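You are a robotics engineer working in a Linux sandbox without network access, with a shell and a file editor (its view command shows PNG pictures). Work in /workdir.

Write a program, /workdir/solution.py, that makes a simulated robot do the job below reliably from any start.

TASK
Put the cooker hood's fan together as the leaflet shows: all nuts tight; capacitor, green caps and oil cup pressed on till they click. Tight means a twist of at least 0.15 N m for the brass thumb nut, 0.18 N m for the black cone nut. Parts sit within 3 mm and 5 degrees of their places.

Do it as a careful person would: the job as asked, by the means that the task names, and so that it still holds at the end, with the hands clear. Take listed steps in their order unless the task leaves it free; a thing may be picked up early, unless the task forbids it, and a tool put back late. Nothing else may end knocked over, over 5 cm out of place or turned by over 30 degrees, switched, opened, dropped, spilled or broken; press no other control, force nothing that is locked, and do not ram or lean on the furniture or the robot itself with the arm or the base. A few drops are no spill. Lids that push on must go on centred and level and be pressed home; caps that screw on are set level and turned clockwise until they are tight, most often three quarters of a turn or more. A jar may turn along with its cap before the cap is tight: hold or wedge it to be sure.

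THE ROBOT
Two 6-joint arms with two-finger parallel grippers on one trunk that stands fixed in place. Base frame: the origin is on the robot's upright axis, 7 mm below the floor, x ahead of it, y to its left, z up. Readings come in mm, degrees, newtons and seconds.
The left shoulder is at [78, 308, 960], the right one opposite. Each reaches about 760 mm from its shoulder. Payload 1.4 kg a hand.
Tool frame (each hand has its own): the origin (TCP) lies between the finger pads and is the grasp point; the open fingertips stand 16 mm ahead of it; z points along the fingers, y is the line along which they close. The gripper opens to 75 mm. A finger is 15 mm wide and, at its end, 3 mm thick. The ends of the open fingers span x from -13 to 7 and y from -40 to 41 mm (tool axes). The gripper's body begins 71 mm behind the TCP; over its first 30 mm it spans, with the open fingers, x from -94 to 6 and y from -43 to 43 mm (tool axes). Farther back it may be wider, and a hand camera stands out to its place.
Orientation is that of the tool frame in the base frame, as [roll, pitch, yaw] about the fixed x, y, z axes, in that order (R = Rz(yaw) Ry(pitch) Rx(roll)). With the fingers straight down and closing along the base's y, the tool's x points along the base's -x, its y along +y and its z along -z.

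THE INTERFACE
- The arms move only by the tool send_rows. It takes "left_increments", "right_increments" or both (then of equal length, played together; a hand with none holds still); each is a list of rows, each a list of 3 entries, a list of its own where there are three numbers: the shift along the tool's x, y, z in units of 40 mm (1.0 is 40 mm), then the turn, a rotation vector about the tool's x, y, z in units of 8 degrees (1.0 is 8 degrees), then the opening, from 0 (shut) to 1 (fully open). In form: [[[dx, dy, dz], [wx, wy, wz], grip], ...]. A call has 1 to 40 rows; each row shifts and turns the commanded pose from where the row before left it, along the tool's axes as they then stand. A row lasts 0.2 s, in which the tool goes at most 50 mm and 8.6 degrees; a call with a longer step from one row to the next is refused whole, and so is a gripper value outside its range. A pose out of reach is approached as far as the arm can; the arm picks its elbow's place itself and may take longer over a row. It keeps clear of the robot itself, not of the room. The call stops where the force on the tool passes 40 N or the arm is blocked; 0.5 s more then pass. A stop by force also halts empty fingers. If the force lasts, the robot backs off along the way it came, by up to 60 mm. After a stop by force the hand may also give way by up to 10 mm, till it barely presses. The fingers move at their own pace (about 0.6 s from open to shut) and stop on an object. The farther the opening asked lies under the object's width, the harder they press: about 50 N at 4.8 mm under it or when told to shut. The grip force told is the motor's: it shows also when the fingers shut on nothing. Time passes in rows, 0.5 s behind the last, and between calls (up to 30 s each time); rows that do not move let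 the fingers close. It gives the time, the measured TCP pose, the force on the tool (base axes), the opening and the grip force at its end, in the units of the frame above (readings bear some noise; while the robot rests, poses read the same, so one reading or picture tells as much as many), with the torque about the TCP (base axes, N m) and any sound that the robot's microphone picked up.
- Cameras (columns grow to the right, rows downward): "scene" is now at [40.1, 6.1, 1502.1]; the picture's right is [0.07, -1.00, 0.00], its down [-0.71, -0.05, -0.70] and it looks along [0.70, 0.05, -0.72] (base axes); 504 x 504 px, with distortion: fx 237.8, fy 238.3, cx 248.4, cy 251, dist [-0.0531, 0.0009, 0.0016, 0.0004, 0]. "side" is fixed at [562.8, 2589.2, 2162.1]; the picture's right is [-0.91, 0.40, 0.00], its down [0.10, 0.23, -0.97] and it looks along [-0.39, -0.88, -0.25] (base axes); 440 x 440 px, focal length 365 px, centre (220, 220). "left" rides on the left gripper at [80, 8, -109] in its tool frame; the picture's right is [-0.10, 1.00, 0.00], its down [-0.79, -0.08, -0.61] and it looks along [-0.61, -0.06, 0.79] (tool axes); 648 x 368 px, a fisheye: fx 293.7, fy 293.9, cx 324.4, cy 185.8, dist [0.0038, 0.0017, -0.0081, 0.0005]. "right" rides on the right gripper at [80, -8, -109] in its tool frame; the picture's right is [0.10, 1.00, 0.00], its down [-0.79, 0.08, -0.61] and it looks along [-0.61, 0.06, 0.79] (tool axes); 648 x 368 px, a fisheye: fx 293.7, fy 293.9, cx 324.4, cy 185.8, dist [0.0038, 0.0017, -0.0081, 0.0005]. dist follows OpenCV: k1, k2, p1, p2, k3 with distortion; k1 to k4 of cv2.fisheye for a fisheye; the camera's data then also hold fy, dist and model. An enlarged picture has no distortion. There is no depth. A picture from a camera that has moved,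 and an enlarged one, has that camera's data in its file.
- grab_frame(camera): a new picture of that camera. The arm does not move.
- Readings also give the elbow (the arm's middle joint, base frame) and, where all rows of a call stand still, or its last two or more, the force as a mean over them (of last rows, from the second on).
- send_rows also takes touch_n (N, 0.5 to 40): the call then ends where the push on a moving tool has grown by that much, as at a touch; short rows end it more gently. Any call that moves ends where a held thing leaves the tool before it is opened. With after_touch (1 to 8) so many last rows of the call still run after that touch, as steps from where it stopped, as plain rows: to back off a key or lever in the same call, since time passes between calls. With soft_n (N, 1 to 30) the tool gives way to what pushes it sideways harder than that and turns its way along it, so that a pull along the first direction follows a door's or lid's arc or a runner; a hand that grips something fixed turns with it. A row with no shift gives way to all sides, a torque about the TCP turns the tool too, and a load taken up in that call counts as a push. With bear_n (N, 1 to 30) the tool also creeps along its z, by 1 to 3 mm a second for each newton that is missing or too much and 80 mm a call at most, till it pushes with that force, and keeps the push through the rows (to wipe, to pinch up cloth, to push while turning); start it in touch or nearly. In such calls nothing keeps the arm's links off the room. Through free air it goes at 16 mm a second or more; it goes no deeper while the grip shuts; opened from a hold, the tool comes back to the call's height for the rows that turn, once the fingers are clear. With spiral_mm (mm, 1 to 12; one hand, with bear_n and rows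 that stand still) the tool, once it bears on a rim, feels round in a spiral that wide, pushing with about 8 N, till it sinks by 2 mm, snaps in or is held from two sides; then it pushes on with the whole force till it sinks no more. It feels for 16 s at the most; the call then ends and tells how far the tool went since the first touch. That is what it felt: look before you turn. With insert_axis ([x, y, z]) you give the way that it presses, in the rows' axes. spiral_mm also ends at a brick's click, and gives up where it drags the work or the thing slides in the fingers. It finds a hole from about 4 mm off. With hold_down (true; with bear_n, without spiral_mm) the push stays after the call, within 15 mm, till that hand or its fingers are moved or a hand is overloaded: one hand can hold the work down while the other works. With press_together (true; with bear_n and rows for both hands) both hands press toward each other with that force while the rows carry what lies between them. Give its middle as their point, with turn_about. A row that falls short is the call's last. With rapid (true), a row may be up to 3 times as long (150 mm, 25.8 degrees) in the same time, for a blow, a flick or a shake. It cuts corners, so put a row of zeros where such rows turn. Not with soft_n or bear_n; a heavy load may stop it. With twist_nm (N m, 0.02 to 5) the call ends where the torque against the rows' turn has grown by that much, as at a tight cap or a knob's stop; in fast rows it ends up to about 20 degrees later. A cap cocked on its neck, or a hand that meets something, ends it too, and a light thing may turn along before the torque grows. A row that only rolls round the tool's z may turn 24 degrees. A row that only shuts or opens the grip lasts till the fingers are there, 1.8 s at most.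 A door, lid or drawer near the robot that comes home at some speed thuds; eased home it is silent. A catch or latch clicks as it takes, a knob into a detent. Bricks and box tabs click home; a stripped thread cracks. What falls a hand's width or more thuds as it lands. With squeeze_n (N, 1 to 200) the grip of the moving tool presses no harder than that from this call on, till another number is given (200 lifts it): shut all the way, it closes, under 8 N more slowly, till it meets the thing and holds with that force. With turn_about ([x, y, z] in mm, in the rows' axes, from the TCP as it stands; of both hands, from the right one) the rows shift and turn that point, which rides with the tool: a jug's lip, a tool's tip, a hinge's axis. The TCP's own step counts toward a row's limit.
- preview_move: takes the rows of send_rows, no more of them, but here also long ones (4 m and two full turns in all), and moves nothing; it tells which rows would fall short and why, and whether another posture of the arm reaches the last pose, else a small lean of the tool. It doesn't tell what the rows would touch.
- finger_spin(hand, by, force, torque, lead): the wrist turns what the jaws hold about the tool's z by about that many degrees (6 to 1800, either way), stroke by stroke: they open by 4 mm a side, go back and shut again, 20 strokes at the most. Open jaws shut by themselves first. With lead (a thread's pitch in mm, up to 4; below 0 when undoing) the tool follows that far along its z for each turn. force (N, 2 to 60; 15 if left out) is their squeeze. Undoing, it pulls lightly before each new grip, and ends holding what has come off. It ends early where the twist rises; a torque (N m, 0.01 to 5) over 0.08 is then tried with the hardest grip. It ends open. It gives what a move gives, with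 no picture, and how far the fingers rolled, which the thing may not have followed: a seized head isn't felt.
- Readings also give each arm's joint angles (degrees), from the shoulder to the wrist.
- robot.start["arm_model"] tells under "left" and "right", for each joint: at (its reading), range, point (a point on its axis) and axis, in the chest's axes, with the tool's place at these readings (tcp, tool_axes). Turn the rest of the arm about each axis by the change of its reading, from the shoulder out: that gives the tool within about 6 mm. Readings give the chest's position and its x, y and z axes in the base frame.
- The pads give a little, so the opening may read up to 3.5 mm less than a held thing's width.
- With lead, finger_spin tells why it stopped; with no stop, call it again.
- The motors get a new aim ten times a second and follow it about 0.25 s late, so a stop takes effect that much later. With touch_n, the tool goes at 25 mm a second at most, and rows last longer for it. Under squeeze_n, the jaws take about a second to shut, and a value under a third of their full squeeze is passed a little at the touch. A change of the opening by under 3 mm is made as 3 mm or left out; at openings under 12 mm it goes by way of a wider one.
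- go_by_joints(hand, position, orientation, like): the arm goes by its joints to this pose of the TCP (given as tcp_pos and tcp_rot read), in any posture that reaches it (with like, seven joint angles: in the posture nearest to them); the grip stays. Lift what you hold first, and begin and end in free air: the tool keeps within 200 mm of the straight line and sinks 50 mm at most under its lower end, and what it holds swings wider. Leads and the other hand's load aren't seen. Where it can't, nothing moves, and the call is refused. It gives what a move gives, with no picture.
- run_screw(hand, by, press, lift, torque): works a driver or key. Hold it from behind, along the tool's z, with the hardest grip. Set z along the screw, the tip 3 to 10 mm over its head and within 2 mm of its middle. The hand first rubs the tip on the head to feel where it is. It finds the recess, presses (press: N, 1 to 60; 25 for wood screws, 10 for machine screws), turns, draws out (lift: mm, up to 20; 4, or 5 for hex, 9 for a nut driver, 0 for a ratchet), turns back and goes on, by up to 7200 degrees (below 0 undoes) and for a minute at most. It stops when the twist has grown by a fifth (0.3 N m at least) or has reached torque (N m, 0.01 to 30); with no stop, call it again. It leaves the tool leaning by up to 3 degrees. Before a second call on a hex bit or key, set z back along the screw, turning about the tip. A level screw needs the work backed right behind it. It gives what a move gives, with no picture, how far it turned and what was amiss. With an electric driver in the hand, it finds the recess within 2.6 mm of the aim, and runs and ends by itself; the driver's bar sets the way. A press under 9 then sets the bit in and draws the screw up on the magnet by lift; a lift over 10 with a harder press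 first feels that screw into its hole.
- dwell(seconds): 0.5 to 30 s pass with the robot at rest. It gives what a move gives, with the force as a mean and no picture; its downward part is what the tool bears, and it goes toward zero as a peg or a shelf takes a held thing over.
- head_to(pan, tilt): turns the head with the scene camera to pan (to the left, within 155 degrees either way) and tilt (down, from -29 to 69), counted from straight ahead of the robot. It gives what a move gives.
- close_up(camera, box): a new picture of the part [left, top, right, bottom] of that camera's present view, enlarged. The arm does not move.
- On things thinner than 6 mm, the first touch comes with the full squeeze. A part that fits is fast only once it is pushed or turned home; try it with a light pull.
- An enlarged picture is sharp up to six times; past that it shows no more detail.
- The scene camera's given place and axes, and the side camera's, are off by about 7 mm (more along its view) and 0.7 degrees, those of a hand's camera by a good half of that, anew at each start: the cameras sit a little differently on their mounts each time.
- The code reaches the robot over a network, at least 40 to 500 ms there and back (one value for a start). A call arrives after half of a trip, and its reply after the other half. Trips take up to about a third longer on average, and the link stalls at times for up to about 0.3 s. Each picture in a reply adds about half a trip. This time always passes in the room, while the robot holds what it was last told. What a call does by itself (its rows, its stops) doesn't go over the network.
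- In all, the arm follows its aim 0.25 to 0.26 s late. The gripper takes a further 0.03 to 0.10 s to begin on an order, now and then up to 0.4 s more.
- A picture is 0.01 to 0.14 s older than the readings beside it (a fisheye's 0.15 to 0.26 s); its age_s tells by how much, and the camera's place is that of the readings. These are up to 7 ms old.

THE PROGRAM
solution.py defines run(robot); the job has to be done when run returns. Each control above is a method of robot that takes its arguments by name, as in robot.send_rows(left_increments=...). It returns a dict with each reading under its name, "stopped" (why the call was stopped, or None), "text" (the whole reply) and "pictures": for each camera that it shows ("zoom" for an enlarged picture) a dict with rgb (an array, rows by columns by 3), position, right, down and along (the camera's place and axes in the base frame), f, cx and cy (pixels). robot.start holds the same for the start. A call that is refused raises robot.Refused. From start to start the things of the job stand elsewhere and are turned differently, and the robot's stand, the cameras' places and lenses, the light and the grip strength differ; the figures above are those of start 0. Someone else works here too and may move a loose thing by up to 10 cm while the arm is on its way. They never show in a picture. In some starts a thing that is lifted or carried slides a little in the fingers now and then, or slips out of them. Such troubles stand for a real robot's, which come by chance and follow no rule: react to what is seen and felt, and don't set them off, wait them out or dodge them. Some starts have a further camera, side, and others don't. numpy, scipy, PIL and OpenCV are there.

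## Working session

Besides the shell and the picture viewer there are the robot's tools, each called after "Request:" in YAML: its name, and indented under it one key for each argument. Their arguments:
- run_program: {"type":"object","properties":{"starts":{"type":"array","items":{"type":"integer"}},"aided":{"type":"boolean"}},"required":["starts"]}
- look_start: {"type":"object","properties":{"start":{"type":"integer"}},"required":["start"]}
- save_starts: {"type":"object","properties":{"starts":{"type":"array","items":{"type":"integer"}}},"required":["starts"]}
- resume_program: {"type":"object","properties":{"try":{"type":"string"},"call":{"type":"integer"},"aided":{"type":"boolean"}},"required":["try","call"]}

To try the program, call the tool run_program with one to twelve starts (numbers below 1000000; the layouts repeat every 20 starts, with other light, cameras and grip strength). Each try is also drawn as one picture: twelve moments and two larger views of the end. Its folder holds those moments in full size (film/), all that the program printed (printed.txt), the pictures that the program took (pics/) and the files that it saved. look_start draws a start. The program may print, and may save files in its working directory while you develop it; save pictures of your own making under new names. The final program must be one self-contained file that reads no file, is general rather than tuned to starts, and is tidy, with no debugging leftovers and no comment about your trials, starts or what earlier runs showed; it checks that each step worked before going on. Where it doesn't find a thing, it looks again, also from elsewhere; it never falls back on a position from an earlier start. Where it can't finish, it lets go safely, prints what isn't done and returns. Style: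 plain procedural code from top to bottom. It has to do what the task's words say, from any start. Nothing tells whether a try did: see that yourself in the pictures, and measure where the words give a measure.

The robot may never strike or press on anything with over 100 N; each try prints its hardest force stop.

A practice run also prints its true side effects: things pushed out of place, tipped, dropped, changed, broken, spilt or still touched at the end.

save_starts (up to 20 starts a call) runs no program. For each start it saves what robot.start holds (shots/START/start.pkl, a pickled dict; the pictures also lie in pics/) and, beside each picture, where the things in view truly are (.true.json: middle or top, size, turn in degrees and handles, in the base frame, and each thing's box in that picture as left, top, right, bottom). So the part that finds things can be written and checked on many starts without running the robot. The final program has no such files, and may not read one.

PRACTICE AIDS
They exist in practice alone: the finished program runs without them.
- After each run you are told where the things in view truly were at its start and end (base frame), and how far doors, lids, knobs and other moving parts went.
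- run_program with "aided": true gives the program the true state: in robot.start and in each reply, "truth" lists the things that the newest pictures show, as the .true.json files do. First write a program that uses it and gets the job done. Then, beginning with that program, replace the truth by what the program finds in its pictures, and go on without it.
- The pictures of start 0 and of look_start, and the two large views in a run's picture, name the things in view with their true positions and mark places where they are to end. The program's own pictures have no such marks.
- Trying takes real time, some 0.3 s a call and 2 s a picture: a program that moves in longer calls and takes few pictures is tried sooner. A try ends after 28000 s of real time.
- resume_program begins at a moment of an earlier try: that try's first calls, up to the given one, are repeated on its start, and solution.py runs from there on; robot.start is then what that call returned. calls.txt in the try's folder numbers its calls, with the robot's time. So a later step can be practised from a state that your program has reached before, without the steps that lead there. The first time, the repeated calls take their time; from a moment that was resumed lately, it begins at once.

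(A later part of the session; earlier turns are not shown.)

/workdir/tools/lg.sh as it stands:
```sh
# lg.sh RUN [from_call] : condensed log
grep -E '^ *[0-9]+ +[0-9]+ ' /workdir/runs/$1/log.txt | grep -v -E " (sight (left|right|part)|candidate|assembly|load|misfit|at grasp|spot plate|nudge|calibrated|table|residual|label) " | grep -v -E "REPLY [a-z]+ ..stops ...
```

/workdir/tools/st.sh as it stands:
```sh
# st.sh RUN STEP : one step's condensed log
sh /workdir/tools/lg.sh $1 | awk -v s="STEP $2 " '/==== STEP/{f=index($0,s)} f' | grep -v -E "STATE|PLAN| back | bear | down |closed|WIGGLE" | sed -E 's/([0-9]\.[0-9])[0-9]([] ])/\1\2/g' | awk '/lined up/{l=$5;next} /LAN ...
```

Request:
run_program:
  starts: [245,500,262,263,264,265,266,267,268,269,270,271]

```text
start 245: the program ran to its end; ended at 912 s after 538 calls; force stops 0; side effects: none; picture: runs/063_start245/film.png
truly, at the start (base frame, mm): fan back plate middle [427.0, 80.0, 804.0], turned 100.0 degrees; fan motor middle [375.0, -165.0, 786.0], turned -81.0 degrees; rubber mount middle [179.0, 528.0, 745.0], turned 58.0 degrees; rubber mount middle [293.0, 225.0, 755.0], turned -69.0 degrees; rubber mount middle [275.0, 390.0, 755.0], turned 38.0 degrees; white shaft spacer middle [399.0, -352.0, 755.0], turned -63.0 degrees; fan impeller middle [547.0, -102.0, 770.0], turned -83.0 degrees; fan housing middle [444.0, 504.0, 810.0], turned 4.0 degrees; grease guard middle [663.0, -328.0, 767.0], turned -171.0 degrees; brass thumb nut middle [259.0, 539.0, 748.0], turned -57.0 degrees; brass thumb nut middle [236.0, 436.0, 758.0], turned -82.0 degrees; brass thumb nut middle [297.0, 469.0, 758.0], turned -120.0 degrees; black cone nut middle [333.0, -290.0, 764.0], turned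 166.0 degrees; green push cap middle [581.0, 257.0, 747.0], turned 89.0 degrees; green push cap middle [323.0, 278.0, 758.0], turned 114.0 degrees; green push cap middle [450.0, 292.0, 758.0], turned 19.0 degrees
truly, at the end (base frame, mm): fan back plate middle [407.0, 63.0, 804.0], turned 103.0 degrees; fan motor middle [411.0, 77.0, 800.0], turned -17.0 degrees; rubber mount middle [346.0, 49.0, 757.0], turned -147.0 degrees; rubber mount middle [424.0, 122.0, 757.0], turned 3.0 degrees; rubber mount middle [448.0, 18.0, 757.0], turned -57.0 degrees; white shaft spacer middle [399.0, -352.0, 755.0], turned -63.0 degrees; fan impeller middle [547.0, -102.0, 770.0], turned -83.0 degrees; fan housing middle [444.0, 504.0, 810.0], turned 4.0 degrees; grease guard middle [663.0, -328.0, 767.0], turned -171.0 degrees; brass thumb nut middle [259.0, 539.0, 748.0], turned -57.0 degrees; brass thumb nut middle [246.0, 430.0, 759.0], turned -88.0 degrees; brass thumb nut middle [297.0, 469.0, 758.0], turned -120.0 degrees; black cone nut middle [333.0, -290.0, 764.0], turned 166.0 degrees; green push cap middle [581.0, 257.0, 747.0], turned 89.0 degrees; green push cap middle [323.0, 278.0, 758.0], turned 114.0 degrees; green push cap middle [450.0, 292.0, 758.0], turned 19.0 degrees
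Stopped: the thumb nut could not be put on. Not done: thumb nut, thumb nut, thumb nut, spacer, impeller, cone nut, housing, green cap, green cap, green cap, grease guard, oil cup.

start 500: the program ran to its end; ended at 2215 s after 1123 calls; force stops 0; side effects: none; picture: runs/063_start500/film.png
truly, at the start (base frame, mm): fan back plate middle [544.0, 72.0, 801.0], turned -88.0 degrees; fan motor middle [473.0, -179.0, 783.0], turned -84.0 degrees; rubber mount middle [342.0, 222.0, 742.0], turned -1.0 degrees; rubber mount middle [308.0, 516.0, 742.0], turned 102.0 degrees; rubber mount middle [396.0, 344.0, 752.0], turned 98.0 degrees; white shaft spacer middle [420.0, -320.0, 752.0], turned -28.0 degrees; fan impeller middle [618.0, -148.0, 767.0], turned 107.0 degrees; fan housing middle [526.0, 424.0, 807.0], turned -84.0 degrees; grease guard middle [686.0, -360.0, 767.0], turned -135.0 degrees; brass thumb nut middle [357.0, 481.0, 755.0], turned -172.0 degrees; brass thumb nut middle [444.0, 562.0, 745.0], turned -107.0 degrees; brass thumb nut middle [380.0, 442.0, 755.0], turned 92.0 degrees; black cone nut middle [416.0, -430.0, 756.0], turned -109.0 degrees; green push cap middle [408.0, 195.0, 744.0], turned 5.0 degrees; green push cap middle [638.0, 298.0, 755.0], turned -145.0 degrees; green push cap middle [320.0, 377.0, 745.0], turned 121.0 degrees
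truly, at the end (base frame, mm): fan back plate middle [445.0, 41.0, 801.0], turned -88.0 degrees; fan motor middle [460.0, 42.0, 797.0], turned -88.0 degrees; rubber mount middle [412.0, 94.0, 754.0], turned -39.0 degrees; rubber mount middle [506.0, 44.0, 754.0], turned 58.0 degrees; rubber mount middle [417.0, -14.0, 754.0], turned 56.0 degrees; white shaft spacer middle [444.0, 42.0, 800.0], turned 26.0 degrees; fan impeller middle [444.0, 41.0, 827.0], turned 117.0 degrees; fan housing middle [443.0, 41.0, 809.0], turned -88.0 degrees; grease guard middle [444.0, 41.0, 883.0], turned -100.0 degrees; brass thumb nut middle [507.0, 44.0, 773.0], turned 111.0 degrees; brass thumb nut middle [417.0, -14.0, 773.0], turned 66.0 degrees; brass thumb nut middle [412.0, 94.0, 773.0], turned -72.0 degrees; black cone nut middle [444.0, 41.0, 839.0], turned 47.0 degrees; green push cap middle [476.0, 136.0, 866.0], turned -80.0 degrees; green push cap middle [345.0, 37.0, 866.0], turned 176.0 degrees; green push cap middle [483.0, -51.0, 866.0], turned 11.0 degrees
All parts are on. The thumb nuts and the cone nut took 0.39, 0.31, 0.31, 0.65 N m.
All push fits clicked.

start 262: the program ran to its end; ended at 2171 s after 1222 calls; force stops 0; side effects: none; picture: runs/063_start262/film.png
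truly, at the start (base frame, mm): fan back plate middle [557.0, 152.0, 802.0], turned -89.0 degrees; fan motor middle [390.0, -98.0, 783.0], turned 30.0 degrees; rubber mount middle [433.0, 353.0, 753.0], turned -106.0 degrees; rubber mount middle [378.0, 271.0, 743.0], turned 160.0 degrees; rubber mount middle [536.0, 435.0, 753.0], turned 45.0 degrees; white shaft spacer middle [522.0, -152.0, 753.0], turned 67.0 degrees; fan impeller middle [639.0, -59.0, 768.0], turned -102.0 degrees; fan housing middle [534.0, 592.0, 808.0], turned -177.0 degrees; grease guard middle [709.0, -239.0, 768.0], turned 132.0 degrees; brass thumb nut middle [392.0, 624.0, 746.0], turned -51.0 degrees; brass thumb nut middle [476.0, 436.0, 756.0], turned -39.0 degrees; brass thumb nut middle [584.0, 440.0, 756.0], turned -74.0 degrees; black cone nut middle [522.0, -96.0, 762.0], turned -18.0 degrees; green push cap middle [424.0, 401.0, 756.0], turned 93.0 degrees; green push cap middle [400.0, 319.0, 756.0], turned -104.0 degrees; green push cap middle [650.0, 370.0, 756.0], turned 34.0 degrees
truly, at the end (base frame, mm): fan back plate middle [474.0, 123.0, 802.0], turned -88.0 degrees; fan motor middle [464.0, 137.0, 797.0], turned 32.0 degrees; rubber mount middle [440.0, 176.0, 755.0], turned -147.0 degrees; rubber mount middle [535.0, 125.0, 755.0], turned 75.0 degrees; rubber mount middle [444.0, 69.0, 755.0], turned 13.0 degrees; white shaft spacer middle [473.0, 123.0, 801.0], turned 117.0 degrees; fan impeller middle [472.0, 123.0, 828.0], turned -86.0 degrees; fan housing middle [471.0, 123.0, 810.0], turned -88.0 degrees; grease guard middle [472.0, 123.0, 884.0], turned 173.0 degrees; brass thumb nut middle [535.0, 125.0, 774.0], turned 170.0 degrees; brass thumb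 nut middle [440.0, 175.0, 774.0], turned -40.0 degrees; brass thumb nut middle [445.0, 68.0, 774.0], turned -143.0 degrees; black cone nut middle [473.0, 123.0, 840.0], turned -17.0 degrees; green push cap middle [504.0, 218.0, 866.0], turned 19.0 degrees; green push cap middle [511.0, 30.0, 866.0], turned -163.0 degrees; green push cap middle [374.0, 119.0, 866.0], turned -30.0 degrees
All parts are on. The thumb nuts and the cone nut took 0.36, 0.33, 0.31, 0.48 N m.
All push fits clicked.

start 263: the program ran to its end; ended at 2722 s after 1531 calls; force stops 0; side effects: none; picture: runs/063_start263/film.png
truly, at the start (base frame, mm): fan back plate middle [514.0, 86.0, 796.0], turned -86.0 degrees; fan motor middle [363.0, -159.0, 778.0], turned 54.0 degrees; rubber mount middle [311.0, 231.0, 740.0], turned -85.0 degrees; rubber mount middle [491.0, 231.0, 747.0], turned 179.0 degrees; rubber mount middle [430.0, 564.0, 737.0], turned 95.0 degrees; white shaft spacer middle [575.0, -246.0, 747.0], turned 101.0 degrees; fan impeller middle [582.0, -157.0, 762.0], turned -90.0 degrees; fan housing middle [510.0, 423.0, 802.0], turned -88.0 degrees; grease guard middle [679.0, -361.0, 759.0], turned 36.0 degrees; brass thumb nut middle [340.0, 375.0, 750.0], turned -24.0 degrees; brass thumb nut middle [384.0, 581.0, 740.0], turned 109.0 degrees; brass thumb nut middle [321.0, 445.0, 750.0], turned -129.0 degrees; black cone nut middle [408.0, -418.0, 750.0], turned -64.0 degrees; green push cap middle [356.0, 274.0, 750.0], turned 123.0 degrees; green push cap middle [602.0, 274.0, 750.0], turned -16.0 degrees; green push cap middle [337.0, 323.0, 750.0], turned -105.0 degrees
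truly, at the end (base frame, mm): fan back plate middle [415.0, 48.0, 796.0], turned -89.0 degrees; fan motor middle [407.0, 33.0, 792.0], turned 151.0 degrees; rubber mount middle [477.0, 48.0, 749.0], turned -45.0 degrees; rubber mount middle [384.0, -7.0, 749.0], turned 114.0 degrees; rubber mount middle [382.0, 101.0, 749.0], turned -7.0 degrees; white shaft spacer middle [414.0, 47.0, 795.0], turned 77.0 degrees; fan impeller middle [414.0, 47.0, 822.0], turned -59.0 degrees; fan housing middle [413.0, 48.0, 804.0], turned -89.0 degrees; grease guard middle [414.0, 47.0, 878.0], turned 105.0 degrees; brass thumb nut middle [384.0, -7.0, 768.0], turned 173.0 degrees; brass thumb nut middle [383.0, 101.0, 768.0], turned 15.0 degrees; brass thumb nut middle [477.0, 48.0, 768.0], turned 159.0 degrees; black cone nut middle [414.0, 47.0, 834.0], turned -19.0 degrees; green push cap middle [448.0, 142.0, 860.0], turned 76.0 degrees; green push cap middle [450.0, -46.0, 860.0], turned -165.0 degrees; brown oil cup middle [414.0, 47.0, 899.0], turned 167.0 degrees
All parts are on. The thumb nuts and the cone nut took 0.25, 0.52, 0.51, 0.34 N m.
All push fits clicked.

start 264: the program ran to its end; ended at 2622 s after 1390 calls; force stops 0; side effects: none; picture: runs/063_start264/film.png
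truly, at the start (base frame, mm): fan back plate middle [502.0, 215.0, 810.0], turned -79.0 degrees; fan motor middle [458.0, -35.0, 792.0], turned -78.0 degrees; rubber mount middle [292.0, 313.0, 751.0], turned -115.0 degrees; rubber mount middle [278.0, 372.0, 751.0], turned 106.0 degrees; rubber mount middle [305.0, 464.0, 761.0], turned -78.0 degrees; white shaft spacer middle [415.0, -289.0, 751.0], turned -166.0 degrees; fan impeller middle [626.0, 11.0, 776.0], turned -78.0 degrees; fan housing middle [454.0, 565.0, 816.0], turned -78.0 degrees; grease guard middle [704.0, -120.0, 776.0], turned 97.0 degrees; brass thumb nut middle [295.0, 517.0, 764.0], turned -78.0 degrees; brass thumb nut middle [284.0, 568.0, 764.0], turned -78.0 degrees; brass thumb nut middle [274.0, 619.0, 764.0], turned -78.0 degrees; black cone nut middle [427.0, -154.0, 770.0], turned 32.0 degrees; green push cap middle [365.0, 369.0, 764.0], turned 94.0 degrees; green push cap middle [479.0, 338.0, 754.0], turned -5.0 degrees; green push cap middle [452.0, 433.0, 764.0], turned 53.0 degrees
truly, at the end (base frame, mm): fan back plate middle [426.0, 173.0, 810.0], turned -77.0 degrees; fan motor middle [440.0, 177.0, 806.0], turned -77.0 degrees; rubber mount middle [407.0, 113.0, 763.0], turned 163.0 degrees; rubber mount middle [487.0, 186.0, 763.0], turned 7.0 degrees; rubber mount middle [384.0, 219.0, 763.0], turned -158.0 degrees; white shaft spacer middle [425.0, 174.0, 809.0], turned -116.0 degrees; fan impeller middle [425.0, 174.0, 836.0], turned -83.0 degrees; fan housing middle [424.0, 173.0, 818.0], turned -77.0 degrees; grease guard middle [426.0, 174.0, 892.0], turned 158.0 degrees; brass thumb nut middle [384.0, 218.0, 782.0], turned 125.0 degrees; brass thumb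 nut middle [486.0, 187.0, 782.0], turned -153.0 degrees; brass thumb nut middle [408.0, 113.0, 782.0], turned -60.0 degrees; black cone nut middle [425.0, 173.0, 848.0], turned 38.0 degrees; green push cap middle [480.0, 89.0, 874.0], turned 43.0 degrees; green push cap middle [438.0, 272.0, 874.0], turned 17.0 degrees; green push cap middle [329.0, 150.0, 874.0], turned 18.0 degrees
All parts are on. The thumb nuts and the cone nut took 0.54, 0.25, 0.24, 0.37 N m.
All push fits clicked.

start 265: the program ran to its end; ended at 1509 s after 773 calls; force stops 0; side effects: none; picture: runs/063_start265/film.png
truly, at the start (base frame, mm): fan back plate middle [427.0, 80.0, 802.0], turned 100.0 degrees; fan motor middle [375.0, -165.0, 784.0], turned -81.0 degrees; rubber mount middle [179.0, 528.0, 743.0], turned 58.0 degrees; rubber mount middle [293.0, 225.0, 753.0], turned -69.0 degrees; rubber mount middle [275.0, 390.0, 753.0], turned 38.0 degrees; white shaft spacer middle [399.0, -352.0, 753.0], turned -63.0 degrees; fan impeller middle [547.0, -102.0, 768.0], turned -83.0 degrees; fan housing middle [444.0, 504.0, 808.0], turned 4.0 degrees; grease guard middle [663.0, -328.0, 765.0], turned -171.0 degrees; brass thumb nut middle [259.0, 539.0, 746.0], turned -57.0 degrees; brass thumb nut middle [236.0, 436.0, 756.0], turned -82.0 degrees; brass thumb nut middle [297.0, 469.0, 756.0], turned -120.0 degrees; black cone nut middle [333.0, -290.0, 762.0], turned 166.0 degrees; green push cap middle [581.0, 257.0, 745.0], turned 89.0 degrees; green push cap middle [323.0, 278.0, 756.0], turned 114.0 degrees; green push cap middle [450.0, 292.0, 756.0], turned 19.0 degrees
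truly, at the end (base frame, mm): fan back plate middle [406.0, 68.0, 802.0], turned 100.0 degrees; fan motor middle [411.0, 83.0, 798.0], turned -20.0 degrees; rubber mount middle [345.0, 57.0, 755.0], turned -158.0 degrees; rubber mount middle [427.0, 127.0, 755.0], turned 4.0 degrees; rubber mount middle [446.0, 21.0, 755.0], turned -88.0 degrees; white shaft spacer middle [399.0, -352.0, 753.0], turned -63.0 degrees; fan impeller middle [547.0, -102.0, 768.0], turned -83.0 degrees; fan housing middle [444.0, 504.0, 808.0], turned 4.0 degrees; grease guard middle [663.0, -328.0, 765.0], turned -171.0 degrees; brass thumb nut middle [447.0, 21.0, 774.0], turned 143.0 degrees; brass thumb nut middle [345.0, 57.0, 774.0], turned 162.0 degrees; brass thumb nut middle [277.0, 464.0, 758.0], turned -123.0 degrees; black cone nut middle [333.0, -290.0, 762.0], turned 166.0 degrees; green push cap middle [581.0, 257.0, 745.0], turned 89.0 degrees; green push cap middle [323.0, 278.0, 756.0], turned 114.0 degrees; brown oil cup middle [498.0, -405.0, 757.0], turned 114.0 degrees
Stopped: the thumb nut could not be put on. Not done: thumb nut, spacer, impeller, cone nut, housing, green cap, green cap, green cap, grease guard, oil cup.

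start 266: the program ran to its end; ended at 2425 s after 1105 calls; force stops 0; side effects: none; picture: runs/063_start266/film.png
truly, at the start (base frame, mm): fan back plate middle [511.0, 120.0, 813.0], turned -76.0 degrees; fan motor middle [456.0, -118.0, 795.0], turned -166.0 degrees; rubber mount middle [513.0, 301.0, 764.0], turned -32.0 degrees; rubber mount middle [326.0, 294.0, 764.0], turned 155.0 degrees; rubber mount middle [282.0, 481.0, 764.0], turned 30.0 degrees; white shaft spacer middle [585.0, -364.0, 754.0], turned 141.0 degrees; fan impeller middle [613.0, -70.0, 779.0], turned -74.0 degrees; fan housing middle [474.0, 522.0, 819.0], turned 101.0 degrees; grease guard middle [721.0, -310.0, 776.0], turned -110.0 degrees; brass thumb nut middle [256.0, 577.0, 757.0], turned 87.0 degrees; brass thumb nut middle [282.0, 424.0, 767.0], turned -48.0 degrees; brass thumb nut middle [355.0, 365.0, 767.0], turned 156.0 degrees; black cone nut middle [518.0, -283.0, 773.0], turned 15.0 degrees; green push cap middle [262.0, 233.0, 757.0], turned 159.0 degrees; green push cap middle [566.0, 349.0, 767.0], turned -141.0 degrees; green push cap middle [489.0, 359.0, 767.0], turned 142.0 degrees
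truly, at the end (base frame, mm): fan back plate middle [405.0, 79.0, 813.0], turned -79.0 degrees; fan motor middle [421.0, 82.0, 809.0], turned -80.0 degrees; rubber mount middle [364.0, 126.0, 766.0], turned 122.0 degrees; rubber mount middle [465.0, 91.0, 766.0], turned -66.0 degrees; white shaft spacer middle [405.0, 79.0, 812.0], turned -145.0 degrees; fan impeller middle [405.0, 79.0, 839.0], turned -55.0 degrees; fan housing middle [403.0, 79.0, 821.0], turned -79.0 degrees; grease guard middle [405.0, 80.0, 895.0], turned -39.0 degrees; brass thumb nut middle [466.0, 91.0, 785.0], turned 11.0 degrees; brass thumb nut middle [365.0, 126.0, 785.0], turned -163.0 degrees; brass thumb nut middle [385.0, 21.0, 785.0], turned 25.0 degrees; black cone nut middle [406.0, 79.0, 851.0], turned 71.0 degrees; green push cap middle [456.0, -7.0, 878.0], turned -163.0 degrees; green push cap middle [307.0, 61.0, 878.0], turned 164.0 degrees; green push cap middle [422.0, 178.0, 878.0], turned 82.0 degrees; brown oil cup middle [405.0, 80.0, 916.0], turned -47.0 degrees
All parts are on. The thumb nuts and the cone nut took 0.44, 0.36, 0.37, 0.49 N m.
All push fits clicked.

start 267: the program ran to its end; ended at 2394 s after 1300 calls; force stops 0; side effects: none; picture: runs/063_start267/film.png
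truly, at the start (base frame, mm): fan back plate middle [581.0, -62.0, 799.0], turned -99.0 degrees; fan motor middle [464.0, -303.0, 780.0], turned -45.0 degrees; rubber mount middle [417.0, 285.0, 743.0], turned 85.0 degrees; rubber mount middle [423.0, 113.0, 750.0], turned 141.0 degrees; rubber mount middle [475.0, 286.0, 750.0], turned 176.0 degrees; white shaft spacer middle [360.0, -454.0, 744.0], turned -75.0 degrees; fan impeller middle [629.0, -284.0, 765.0], turned -94.0 degrees; fan housing middle [621.0, 288.0, 805.0], turned -94.0 degrees; grease guard middle [619.0, -484.0, 765.0], turned 102.0 degrees; brass thumb nut middle [462.0, 437.0, 744.0], turned -92.0 degrees; brass thumb nut middle [474.0, 350.0, 753.0], turned 131.0 degrees; brass thumb nut middle [531.0, 453.0, 743.0], turned -22.0 degrees; black cone nut middle [502.0, -536.0, 754.0], turned -41.0 degrees; green push cap middle [453.0, 199.0, 753.0], turned -71.0 degrees; green push cap middle [408.0, 183.0, 743.0], turned 53.0 degrees; green push cap middle [673.0, 107.0, 753.0], turned 95.0 degrees
truly, at the end (base frame, mm): fan back plate middle [482.0, -37.0, 799.0], turned -93.0 degrees; fan motor middle [476.0, -22.0, 794.0], turned 27.0 degrees; rubber mount middle [454.0, 20.0, 752.0], turned -43.0 degrees; rubber mount middle [543.0, -40.0, 752.0], turned 118.0 degrees; rubber mount middle [448.0, -88.0, 752.0], turned 95.0 degrees; fan impeller middle [483.0, -36.0, 825.0], turned -53.0 degrees; fan housing middle [481.0, -36.0, 807.0], turned -93.0 degrees; grease guard middle [481.0, -37.0, 881.0], turned 161.0 degrees; brass thumb nut middle [544.0, -40.0, 771.0], turned 139.0 degrees; brass thumb nut middle [455.0, 19.0, 771.0], turned 10.0 degrees; brass thumb nut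 middle [448.0, -88.0, 771.0], turned -124.0 degrees; black cone nut middle [483.0, -36.0, 837.0], turned 22.0 degrees; green push cap middle [522.0, 55.0, 863.0], turned -58.0 degrees; green push cap middle [511.0, -132.0, 863.0], turned 48.0 degrees; green push cap middle [383.0, -31.0, 863.0], turned 49.0 degrees; brown oil cup middle [481.0, -37.0, 902.0], turned -30.0 degrees
All parts are on. The thumb nuts and the cone nut took 0.38, 0.30, 0.30, 0.63 N m.
All push fits clicked.

start 268: the program ran to its end; ended at 2087 s after 1156 calls; force stops 0; side effects: none; picture: runs/063_start268/film.png
truly, at the start (base frame, mm): fan back plate middle [521.0, 174.0, 804.0], turned 179.0 degrees; fan motor middle [419.0, -76.0, 785.0], turned -92.0 degrees; rubber mount middle [364.0, 300.0, 745.0], turned -126.0 degrees; rubber mount middle [630.0, 329.0, 755.0], turned -10.0 degrees; rubber mount middle [405.0, 453.0, 755.0], turned -91.0 degrees; white shaft spacer middle [494.0, -171.0, 755.0], turned 177.0 degrees; fan impeller middle [581.0, -54.0, 770.0], turned 15.0 degrees; fan housing middle [577.0, 561.0, 810.0], turned 75.0 degrees; grease guard middle [492.0, -326.0, 768.0], turned 82.0 degrees; brass thumb nut middle [406.0, 507.0, 758.0], turned -91.0 degrees; brass thumb nut middle [407.0, 559.0, 758.0], turned -91.0 degrees; brass thumb nut middle [392.0, 641.0, 758.0], turned 137.0 degrees; black cone nut middle [434.0, -187.0, 764.0], turned -92.0 degrees; green push cap middle [484.0, 355.0, 758.0], turned -91.0 degrees; green push cap middle [366.0, 584.0, 748.0], turned 47.0 degrees; green push cap middle [676.0, 329.0, 758.0], turned -121.0 degrees
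truly, at the end (base frame, mm): fan back plate middle [439.0, 142.0, 804.0], turned 174.0 degrees; fan motor middle [452.0, 149.0, 799.0], turned -66.0 degrees; rubber mount middle [432.0, 81.0, 757.0], turned -163.0 degrees; rubber mount middle [388.0, 178.0, 757.0], turned -37.0 degrees; rubber mount middle [495.0, 168.0, 757.0], turned -119.0 degrees; white shaft spacer middle [438.0, 143.0, 803.0], turned -136.0 degrees; fan impeller middle [438.0, 143.0, 830.0], turned 34.0 degrees; fan housing middle [438.0, 144.0, 812.0], turned 174.0 degrees; grease guard middle [438.0, 142.0, 886.0], turned -180.0 degrees; brass thumb nut middle [495.0, 168.0, 776.0], turned -89.0 degrees; brass thumb nut middle [389.0, 179.0, 776.0], turned 141.0 degrees; brass thumb nut middle [432.0, 81.0, 776.0], turned 6.0 degrees; black cone nut middle [438.0, 142.0, 842.0], turned -61.0 degrees; green push cap middle [529.0, 99.0, 868.0], turned -116.0 degrees; green push cap middle [342.0, 118.0, 868.0], turned 13.0 degrees; green push cap middle [449.0, 242.0, 868.0], turned -143.0 degrees
All parts are on. The thumb nuts and the cone nut took 0.29, 0.47, 0.37, 0.50 N m.
All push fits clicked.

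start 269: the program ran to its end; ended at 2426 s after 1263 calls; force stops 0; side effects: none; picture: runs/063_start269/film.png
truly, at the start (base frame, mm): fan back plate middle [541.0, 111.0, 815.0], turned -90.0 degrees; fan motor middle [466.0, -127.0, 796.0], turned 175.0 degrees; rubber mount middle [481.0, 274.0, 766.0], turned 2.0 degrees; rubber mount middle [627.0, 320.0, 766.0], turned 33.0 degrees; rubber mount middle [369.0, 365.0, 766.0], turned -85.0 degrees; white shaft spacer middle [395.0, -361.0, 756.0], turned 28.0 degrees; fan impeller middle [639.0, -119.0, 781.0], turned -86.0 degrees; fan housing middle [517.0, 486.0, 821.0], turned -97.0 degrees; grease guard middle [661.0, -324.0, 781.0], turned -145.0 degrees; brass thumb nut middle [364.0, 419.0, 769.0], turned -85.0 degrees; brass thumb nut middle [359.0, 471.0, 769.0], turned -85.0 degrees; brass thumb nut middle [348.0, 589.0, 759.0], turned -74.0 degrees; black cone nut middle [385.0, -254.0, 765.0], turned -118.0 degrees; green push cap middle [539.0, 317.0, 769.0], turned -95.0 degrees; green push cap middle [320.0, 385.0, 759.0], turned -125.0 degrees; green push cap middle [338.0, 239.0, 759.0], turned 159.0 degrees
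truly, at the end (base frame, mm): fan back plate middle [447.0, 78.0, 815.0], turned -84.0 degrees; fan motor middle [440.0, 63.0, 810.0], turned 156.0 degrees; rubber mount middle [422.0, 23.0, 768.0], turned 13.0 degrees; rubber mount middle [508.0, 85.0, 768.0], turned -128.0 degrees; white shaft spacer middle [447.0, 77.0, 813.0], turned 90.0 degrees; fan impeller middle [447.0, 78.0, 840.0], turned -77.0 degrees; fan housing middle [446.0, 78.0, 823.0], turned -84.0 degrees; grease guard middle [447.0, 79.0, 897.0], turned -88.0 degrees; brass thumb nut middle [422.0, 22.0, 787.0], turned -34.0 degrees; brass thumb nut middle [411.0, 128.0, 787.0], turned 95.0 degrees; brass thumb nut middle [509.0, 85.0, 787.0], turned -153.0 degrees; black cone nut middle [447.0, 78.0, 852.0], turned -92.0 degrees; green push cap middle [348.0, 68.0, 879.0], turned -125.0 degrees; green push cap middle [491.0, -12.0, 879.0], turned 121.0 degrees; green push cap middle [472.0, 175.0, 879.0], turned 96.0 degrees; brown oil cup middle [447.0, 79.0, 917.0], turned 179.0 degrees
All parts are on. The thumb nuts and the cone nut took 0.36, 0.32, 0.30, 0.51 N m.
All push fits clicked.

start 270: the program ran to its end; ended at 2590 s after 1506 calls; force stops 0; side effects: none; picture: runs/063_start270/film.png
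truly, at the start (base frame, mm): fan back plate middle [537.0, -28.0, 796.0], turned -100.0 degrees; fan motor middle [352.0, -245.0, 777.0], turned 23.0 degrees; rubber mount middle [362.0, 135.0, 737.0], turned -99.0 degrees; rubber mount middle [366.0, 193.0, 741.0], turned 65.0 degrees; rubber mount middle [530.0, 327.0, 747.0], turned -158.0 degrees; white shaft spacer middle [301.0, -373.0, 737.0], turned 27.0 degrees; fan impeller middle [585.0, -270.0, 762.0], turned -171.0 degrees; fan housing middle [689.0, 355.0, 802.0], turned -175.0 degrees; grease guard middle [576.0, -464.0, 762.0], turned -131.0 degrees; brass thumb nut middle [479.0, 266.0, 750.0], turned 158.0 degrees; brass thumb nut middle [430.0, 456.0, 750.0], turned -138.0 degrees; brass thumb nut middle [526.0, 368.0, 750.0], turned 86.0 degrees; black cone nut middle [359.0, -369.0, 756.0], turned -56.0 degrees; green push cap middle [616.0, 182.0, 750.0], turned -125.0 degrees; green push cap middle [447.0, 221.0, 750.0], turned 50.0 degrees; green push cap middle [519.0, 242.0, 750.0], turned -13.0 degrees
truly, at the end (base frame, mm): fan back plate middle [439.0, -8.0, 796.0], turned -95.0 degrees; fan motor middle [432.0, 5.0, 791.0], turned 25.0 degrees; rubber mount middle [501.0, -12.0, 749.0], turned -45.0 degrees; rubber mount middle [412.0, 48.0, 749.0], turned 34.0 degrees; rubber mount middle [405.0, -59.0, 749.0], turned 152.0 degrees; fan impeller middle [438.0, -9.0, 822.0], turned -130.0 degrees; fan housing middle [438.0, -9.0, 804.0], turned -95.0 degrees; grease guard middle [438.0, -10.0, 878.0], turned -73.0 degrees; brass thumb nut middle [413.0, 48.0, 768.0], turned 85.0 degrees; brass thumb nut middle [501.0, -13.0, 768.0], turned 164.0 degrees; brass thumb nut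 middle [404.0, -59.0, 768.0], turned 23.0 degrees; black cone nut middle [439.0, -9.0, 834.0], turned -22.0 degrees; green push cap middle [340.0, 0.0, 860.0], turned 152.0 degrees; green push cap middle [466.0, -105.0, 860.0], turned 20.0 degrees; green push cap middle [481.0, 83.0, 860.0], turned -62.0 degrees; brown oil cup middle [438.0, -10.0, 898.0], turned -76.0 degrees
All parts are on. The thumb nuts and the cone nut took 0.33, 0.28, 0.35, 0.56 N m.
All push fits clicked.

start 271: the program ran to its end; ended at 2361 s after 1270 calls; force stops 0; side effects: none; picture: runs/063_start271/film.png
truly, at the start (base frame, mm): fan back plate middle [542.0, -40.0, 797.0], turned -99.0 degrees; fan motor middle [435.0, -270.0, 779.0], turned 13.0 degrees; rubber mount middle [488.0, 137.0, 748.0], turned -62.0 degrees; rubber mount middle [469.0, 191.0, 748.0], turned -40.0 degrees; rubber mount middle [469.0, 246.0, 748.0], turned 125.0 degrees; white shaft spacer middle [445.0, -374.0, 748.0], turned 137.0 degrees; fan impeller middle [616.0, -272.0, 763.0], turned -94.0 degrees; fan housing middle [649.0, 368.0, 803.0], turned -91.0 degrees; grease guard middle [647.0, -471.0, 763.0], turned -7.0 degrees; brass thumb nut middle [467.0, 459.0, 741.0], turned -9.0 degrees; brass thumb nut middle [452.0, 291.0, 751.0], turned -156.0 degrees; brass thumb nut middle [505.0, 381.0, 751.0], turned 171.0 degrees; black cone nut middle [526.0, -392.0, 757.0], turned 108.0 degrees; green push cap middle [623.0, 193.0, 751.0], turned 93.0 degrees; green push cap middle [559.0, 222.0, 751.0], turned 119.0 degrees; green push cap middle [729.0, 198.0, 751.0], turned 121.0 degrees
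truly, at the end (base frame, mm): fan back plate middle [484.0, -27.0, 797.0], turned -94.0 degrees; fan motor middle [476.0, -13.0, 793.0], turned 26.0 degrees; rubber mount middle [449.0, -78.0, 750.0], turned -53.0 degrees; rubber mount middle [456.0, 28.0, 750.0], turned -56.0 degrees; rubber mount middle [545.0, -31.0, 750.0], turned 116.0 degrees; white shaft spacer middle [483.0, -27.0, 796.0], turned -171.0 degrees; fan impeller middle [483.0, -27.0, 823.0], turned -103.0 degrees; fan housing middle [482.0, -27.0, 805.0], turned -94.0 degrees; grease guard middle [484.0, -28.0, 879.0], turned 42.0 degrees; brass thumb nut middle [456.0, 28.0, 769.0], turned -88.0 degrees; brass thumb nut middle [546.0, -31.0, 769.0], turned 158.0 degrees; brass thumb nut middle [449.0, -79.0, 769.0], turned 163.0 degrees; black cone nut middle [483.0, -27.0, 835.0], turned 131.0 degrees; green push cap middle [524.0, 64.0, 862.0], turned 101.0 degrees; green push cap middle [512.0, -123.0, 862.0], turned 88.0 degrees; green push cap middle [384.0, -21.0, 862.0], turned 105.0 degrees
All parts are on. The thumb nuts and the cone nut took 0.34, 0.36, 0.32, 0.53 N m.
All push fits clicked.
```

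```bash
cd /workdir; sh tools/st.sh 063_start245 5 150 | grep -v "nudge\| load \|assembly" | tail -80
```

```text
381 ==== STEP 5 thumb nut
384 inspect thumb nut left 137 0.6 3.1 [-0.3 0.5 4.0]
384 PICK left thumb nut (135, 12, 0) [242.8 435.8 751.2]
386 hover -0.8 34
388 arrived [-1.7 -2.7 0.7]
393 REPLY left ['stopped in row 6 (left hand): the held thing left the tool; the commanded pose is now the measured one']
395 LOST thumb nut 0.0 20.5
398 inspect thumb nut left 141 0.4 16.3 [1.8 -11.8 0.6]
398 PICK left thumb nut (180, 12, 0) [247.8 422.5 748.7]
402 inspect housing left 143 0.7 0.4 [0.3 -0.3 0.2]
404 inspect thumb nut left 144 0.3 0.2 [-1.5 -3.7 -0.9]
412 inspect housing left 148 0.6 0.4 [0.0 0.3 -0.0]
414 inspect thumb nut left 149 0.4 19.0 [1.5 -2.7 0.1]
414 PICK left thumb nut (345, 0, 0) [246.2 425.9 749.7]
416 hover 1.0 48
417 arrived [-1.1 -0.6 0.2]
422 inspect housing left 152 0.7 0.4 [0.1 -0.5 0.0]
424 mount left [0.1 -0.0 0.0]
424 inspect thumb nut left 153 0.3 30.6 [0.3 -0.4 0.9]
432 inspect housing left 157 0.7 0.5 [-0.7 1.1 0.0]
434 inspect thumb nut left 158 0.3 17.2 [1.9 1.5 0.9]
442 inspect housing left 162 0.7 0.4 [0.5 -0.7 -0.0]
444 inspect thumb nut left 163 0.3 30.4 [-0.5 -1.2 2.7]
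452 inspect housing left 167 0.7 0.4 [-0.5 0.8 0.1]
454 inspect thumb nut left 168 0.3 26.3 [0.2 5.7 6.3]
462 inspect housing left 172 0.7 0.4 [0.0 -0.0 -0.0]
464 inspect thumb nut left 173 0.3 27.7 [-2.1 -3.0 2.5]
464 PICK left thumb nut (180, 12, 0) [247.0 420.1 749.3]
468 inspect housing left 175 0.6 0.5 [0.1 -0.4 -0.4]
470 inspect thumb nut left 176 0.5 56.2 [1.6 3.8 3.2]
470 PICK left thumb nut (345, -24, 0) [248.8 435.3 755.6 ]
472 hover -5.4 34
473 arrived [0.9 1.3 0.0]
480 inspect housing left 179 0.7 0.4 [0.1 0.3 0.5]
482 inspect thumb nut left 180 0.3 90.6 [4.7 4.1 -2.9]
497 inspect housing left 188 0.6 0.3 [-0.3 0.2 -0.3]
499 inspect thumb nut left 189 0.3 12.1 [1.4 -0.6 0.7 ]
499 PICK left thumb nut (195, 12, 0) [252.3 427.0 749.0]
503 inspect housing left 191 0.7 0.4 [0.6 -0.2 0.1]
505 inspect thumb nut left 192 0.3 26.7 [1.7 0.7 0.0]
513 inspect housing left 196 0.7 0.5 [-0.9 1.2 0.2]
515 inspect thumb nut left 197 0.3 179.7 [1.5 2.6 0.5]
515 PICK left thumb nut (75, -138, 0) [254.6 429.5 765.5]
519 inspect housing left 199 0.6 0.5 [0.4 -1.3 -0.1]
521 inspect thumb nut left 200 0.3 9.9 [-0.9 -2.8 2.8]
529 inspect housing left 204 0.7 0.5 [0.1 -0.8 -0.1]
531 inspect thumb nut left 205 0.2 90.5 [-1.9 0.7 1.1]
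0 Traceback (most recent call last):
```

```bash
cd /workdir; sh tools/st.sh 063_start265 7 150 | grep -v "nudge\| load \|assembly" | tail -70; wc -l src/*.py
```

```text
592 ==== STEP 7 thumb nut
595 inspect thumb nut left 175 0.6 1.9 [-2.1 1.6 3.2]
595 PICK left thumb nut (135, 0, 0) [303.2 468.7 749.6]
597 hover -3.2 48
599 arrived [-0.3 -2.0 0.6]
606 REPLY left ['heard: thud', 'stopped in row 6 (left hand): the held thing left the tool; the commanded pose is now the measured one']
608 BUMP left [155.9 -301.7 -117.4 -3.8 1.9 -90.7]
608 LOST thumb nut 0.0 21.0
614 inspect housing left 180 0.7 0.4 [-0.0 1.4 -0.0]
616 inspect thumb nut left 181 0.2 21.0 [3.7 4.2 7.5]
624 inspect housing left 185 0.7 0.4 [-0.8 1.4 0.1]
626 inspect thumb nut left 186 0.3 91.0 [1.5 0.7 -0.2]
634 inspect housing left 190 0.7 0.4 [1.0 -1.5 0.2]
636 inspect thumb nut left 191 0.3 89.7 [-1.3 -1.3 2.4 ]
652 inspect housing left 199 0.7 0.4 [0.1 0.7 -0.1]
654 inspect thumb nut left 200 0.3 25.4 [-3.0 -0.3 4.7]
662 inspect housing left 204 0.7 0.4 [-0.8 -1.1 -0.1]
664 inspect thumb nut left 205 0.3 88.7 [0.4 0.4 -1.4]
672 inspect housing left 209 0.7 0.4 [0.6 0.5 0.0]
674 inspect thumb nut left 210 0.3 90.3 [-1.5 1.6 0.8]
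682 inspect housing left 214 0.7 0.4 [-0.5 0.6 -0.0]
684 inspect thumb nut left 215 0.3 90.0 [-0.2 -0.3 1.2]
692 inspect housing left 219 0.7 0.3 [0.7 -0.3 0.1]
694 inspect thumb nut left 220 0.3 88.8 [1.2 -3.9 0.6]
694 PICK left thumb nut (180, 102, -1) [277.2 460.3 758.0]
696 hover 1.4 44.0
698 arrived [-0.7 -2.1 -0.2 ]
710 inspect housing left 223 0.7 0.4 [-0.0 0.1 -0.3]
712 inspect thumb nut left 224 0.4 74.2 [0.1 -3.9 0.6]
712 PICK left thumb nut (180, 36, 0) [283.2 450.9 757.7]
716 inspect housing left 226 0.7 0.4 [-0.6 -0.2 0.0]
718 inspect thumb nut left 227 0.3 89.5 [0.9 0.2 -2.7 ]
726 inspect housing left 231 0.7 0.3 [0.3 -0.3 -0.1]
728 inspect thumb nut left 232 0.3 16.6 [-0.0 5.1 -0.5]
736 inspect housing left 236 0.7 0.3 [0.5 -0.4 0.4]
738 inspect thumb nut left 237 0.3 74.0 [-1.2 -1.3 2.9]
738 PICK left thumb nut (180, 30, 0) [284.5 451.5 757.0]
742 inspect housing left 239 0.7 0.4 [-0.1 0.9 -0.3]
744 inspect thumb nut left 240 0.3 89.8 [0.0 -0.0 -1.4]
752 inspect housing left 244 0.8 0.3 [0.1 -0.7 0.5]
754 inspect thumb nut left 245 0.3 93.3 [5.1 3.8 0.4]
754 PICK left thumb nut (180, 78, 1) [300.1 467.4 758.1]
756 hover 4.8 44.0
758 arrived [-1.9 -2.4 -0.0]
764 inspect housing left 248 0.7 0.4 [-0.9 0.6 -0.2]
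766 inspect thumb nut left 249 0.3 89.6 [-5.2 -2.7 -0.6]
0 Traceback (most recent call last):
    82 src/base0.py
    81 src/exp0.py
    29 src/m0_head.py
   193 src/m1_geometry.py
   108 src/m2_shapes.py
   212 src/m3_arm.py
   193 src/m4_paths.py
   304 src/m5_vision.py
   146 src/m6_calibrate.py
   382 src/m7_find.py
   451 src/m8_handle.py
   405 src/m8b_seat.py
   106 src/m8c_screw.py
   129 src/m8d_plate.py
   210 src/m9_run.py
   118 src/vis0.py
  3149 total
```

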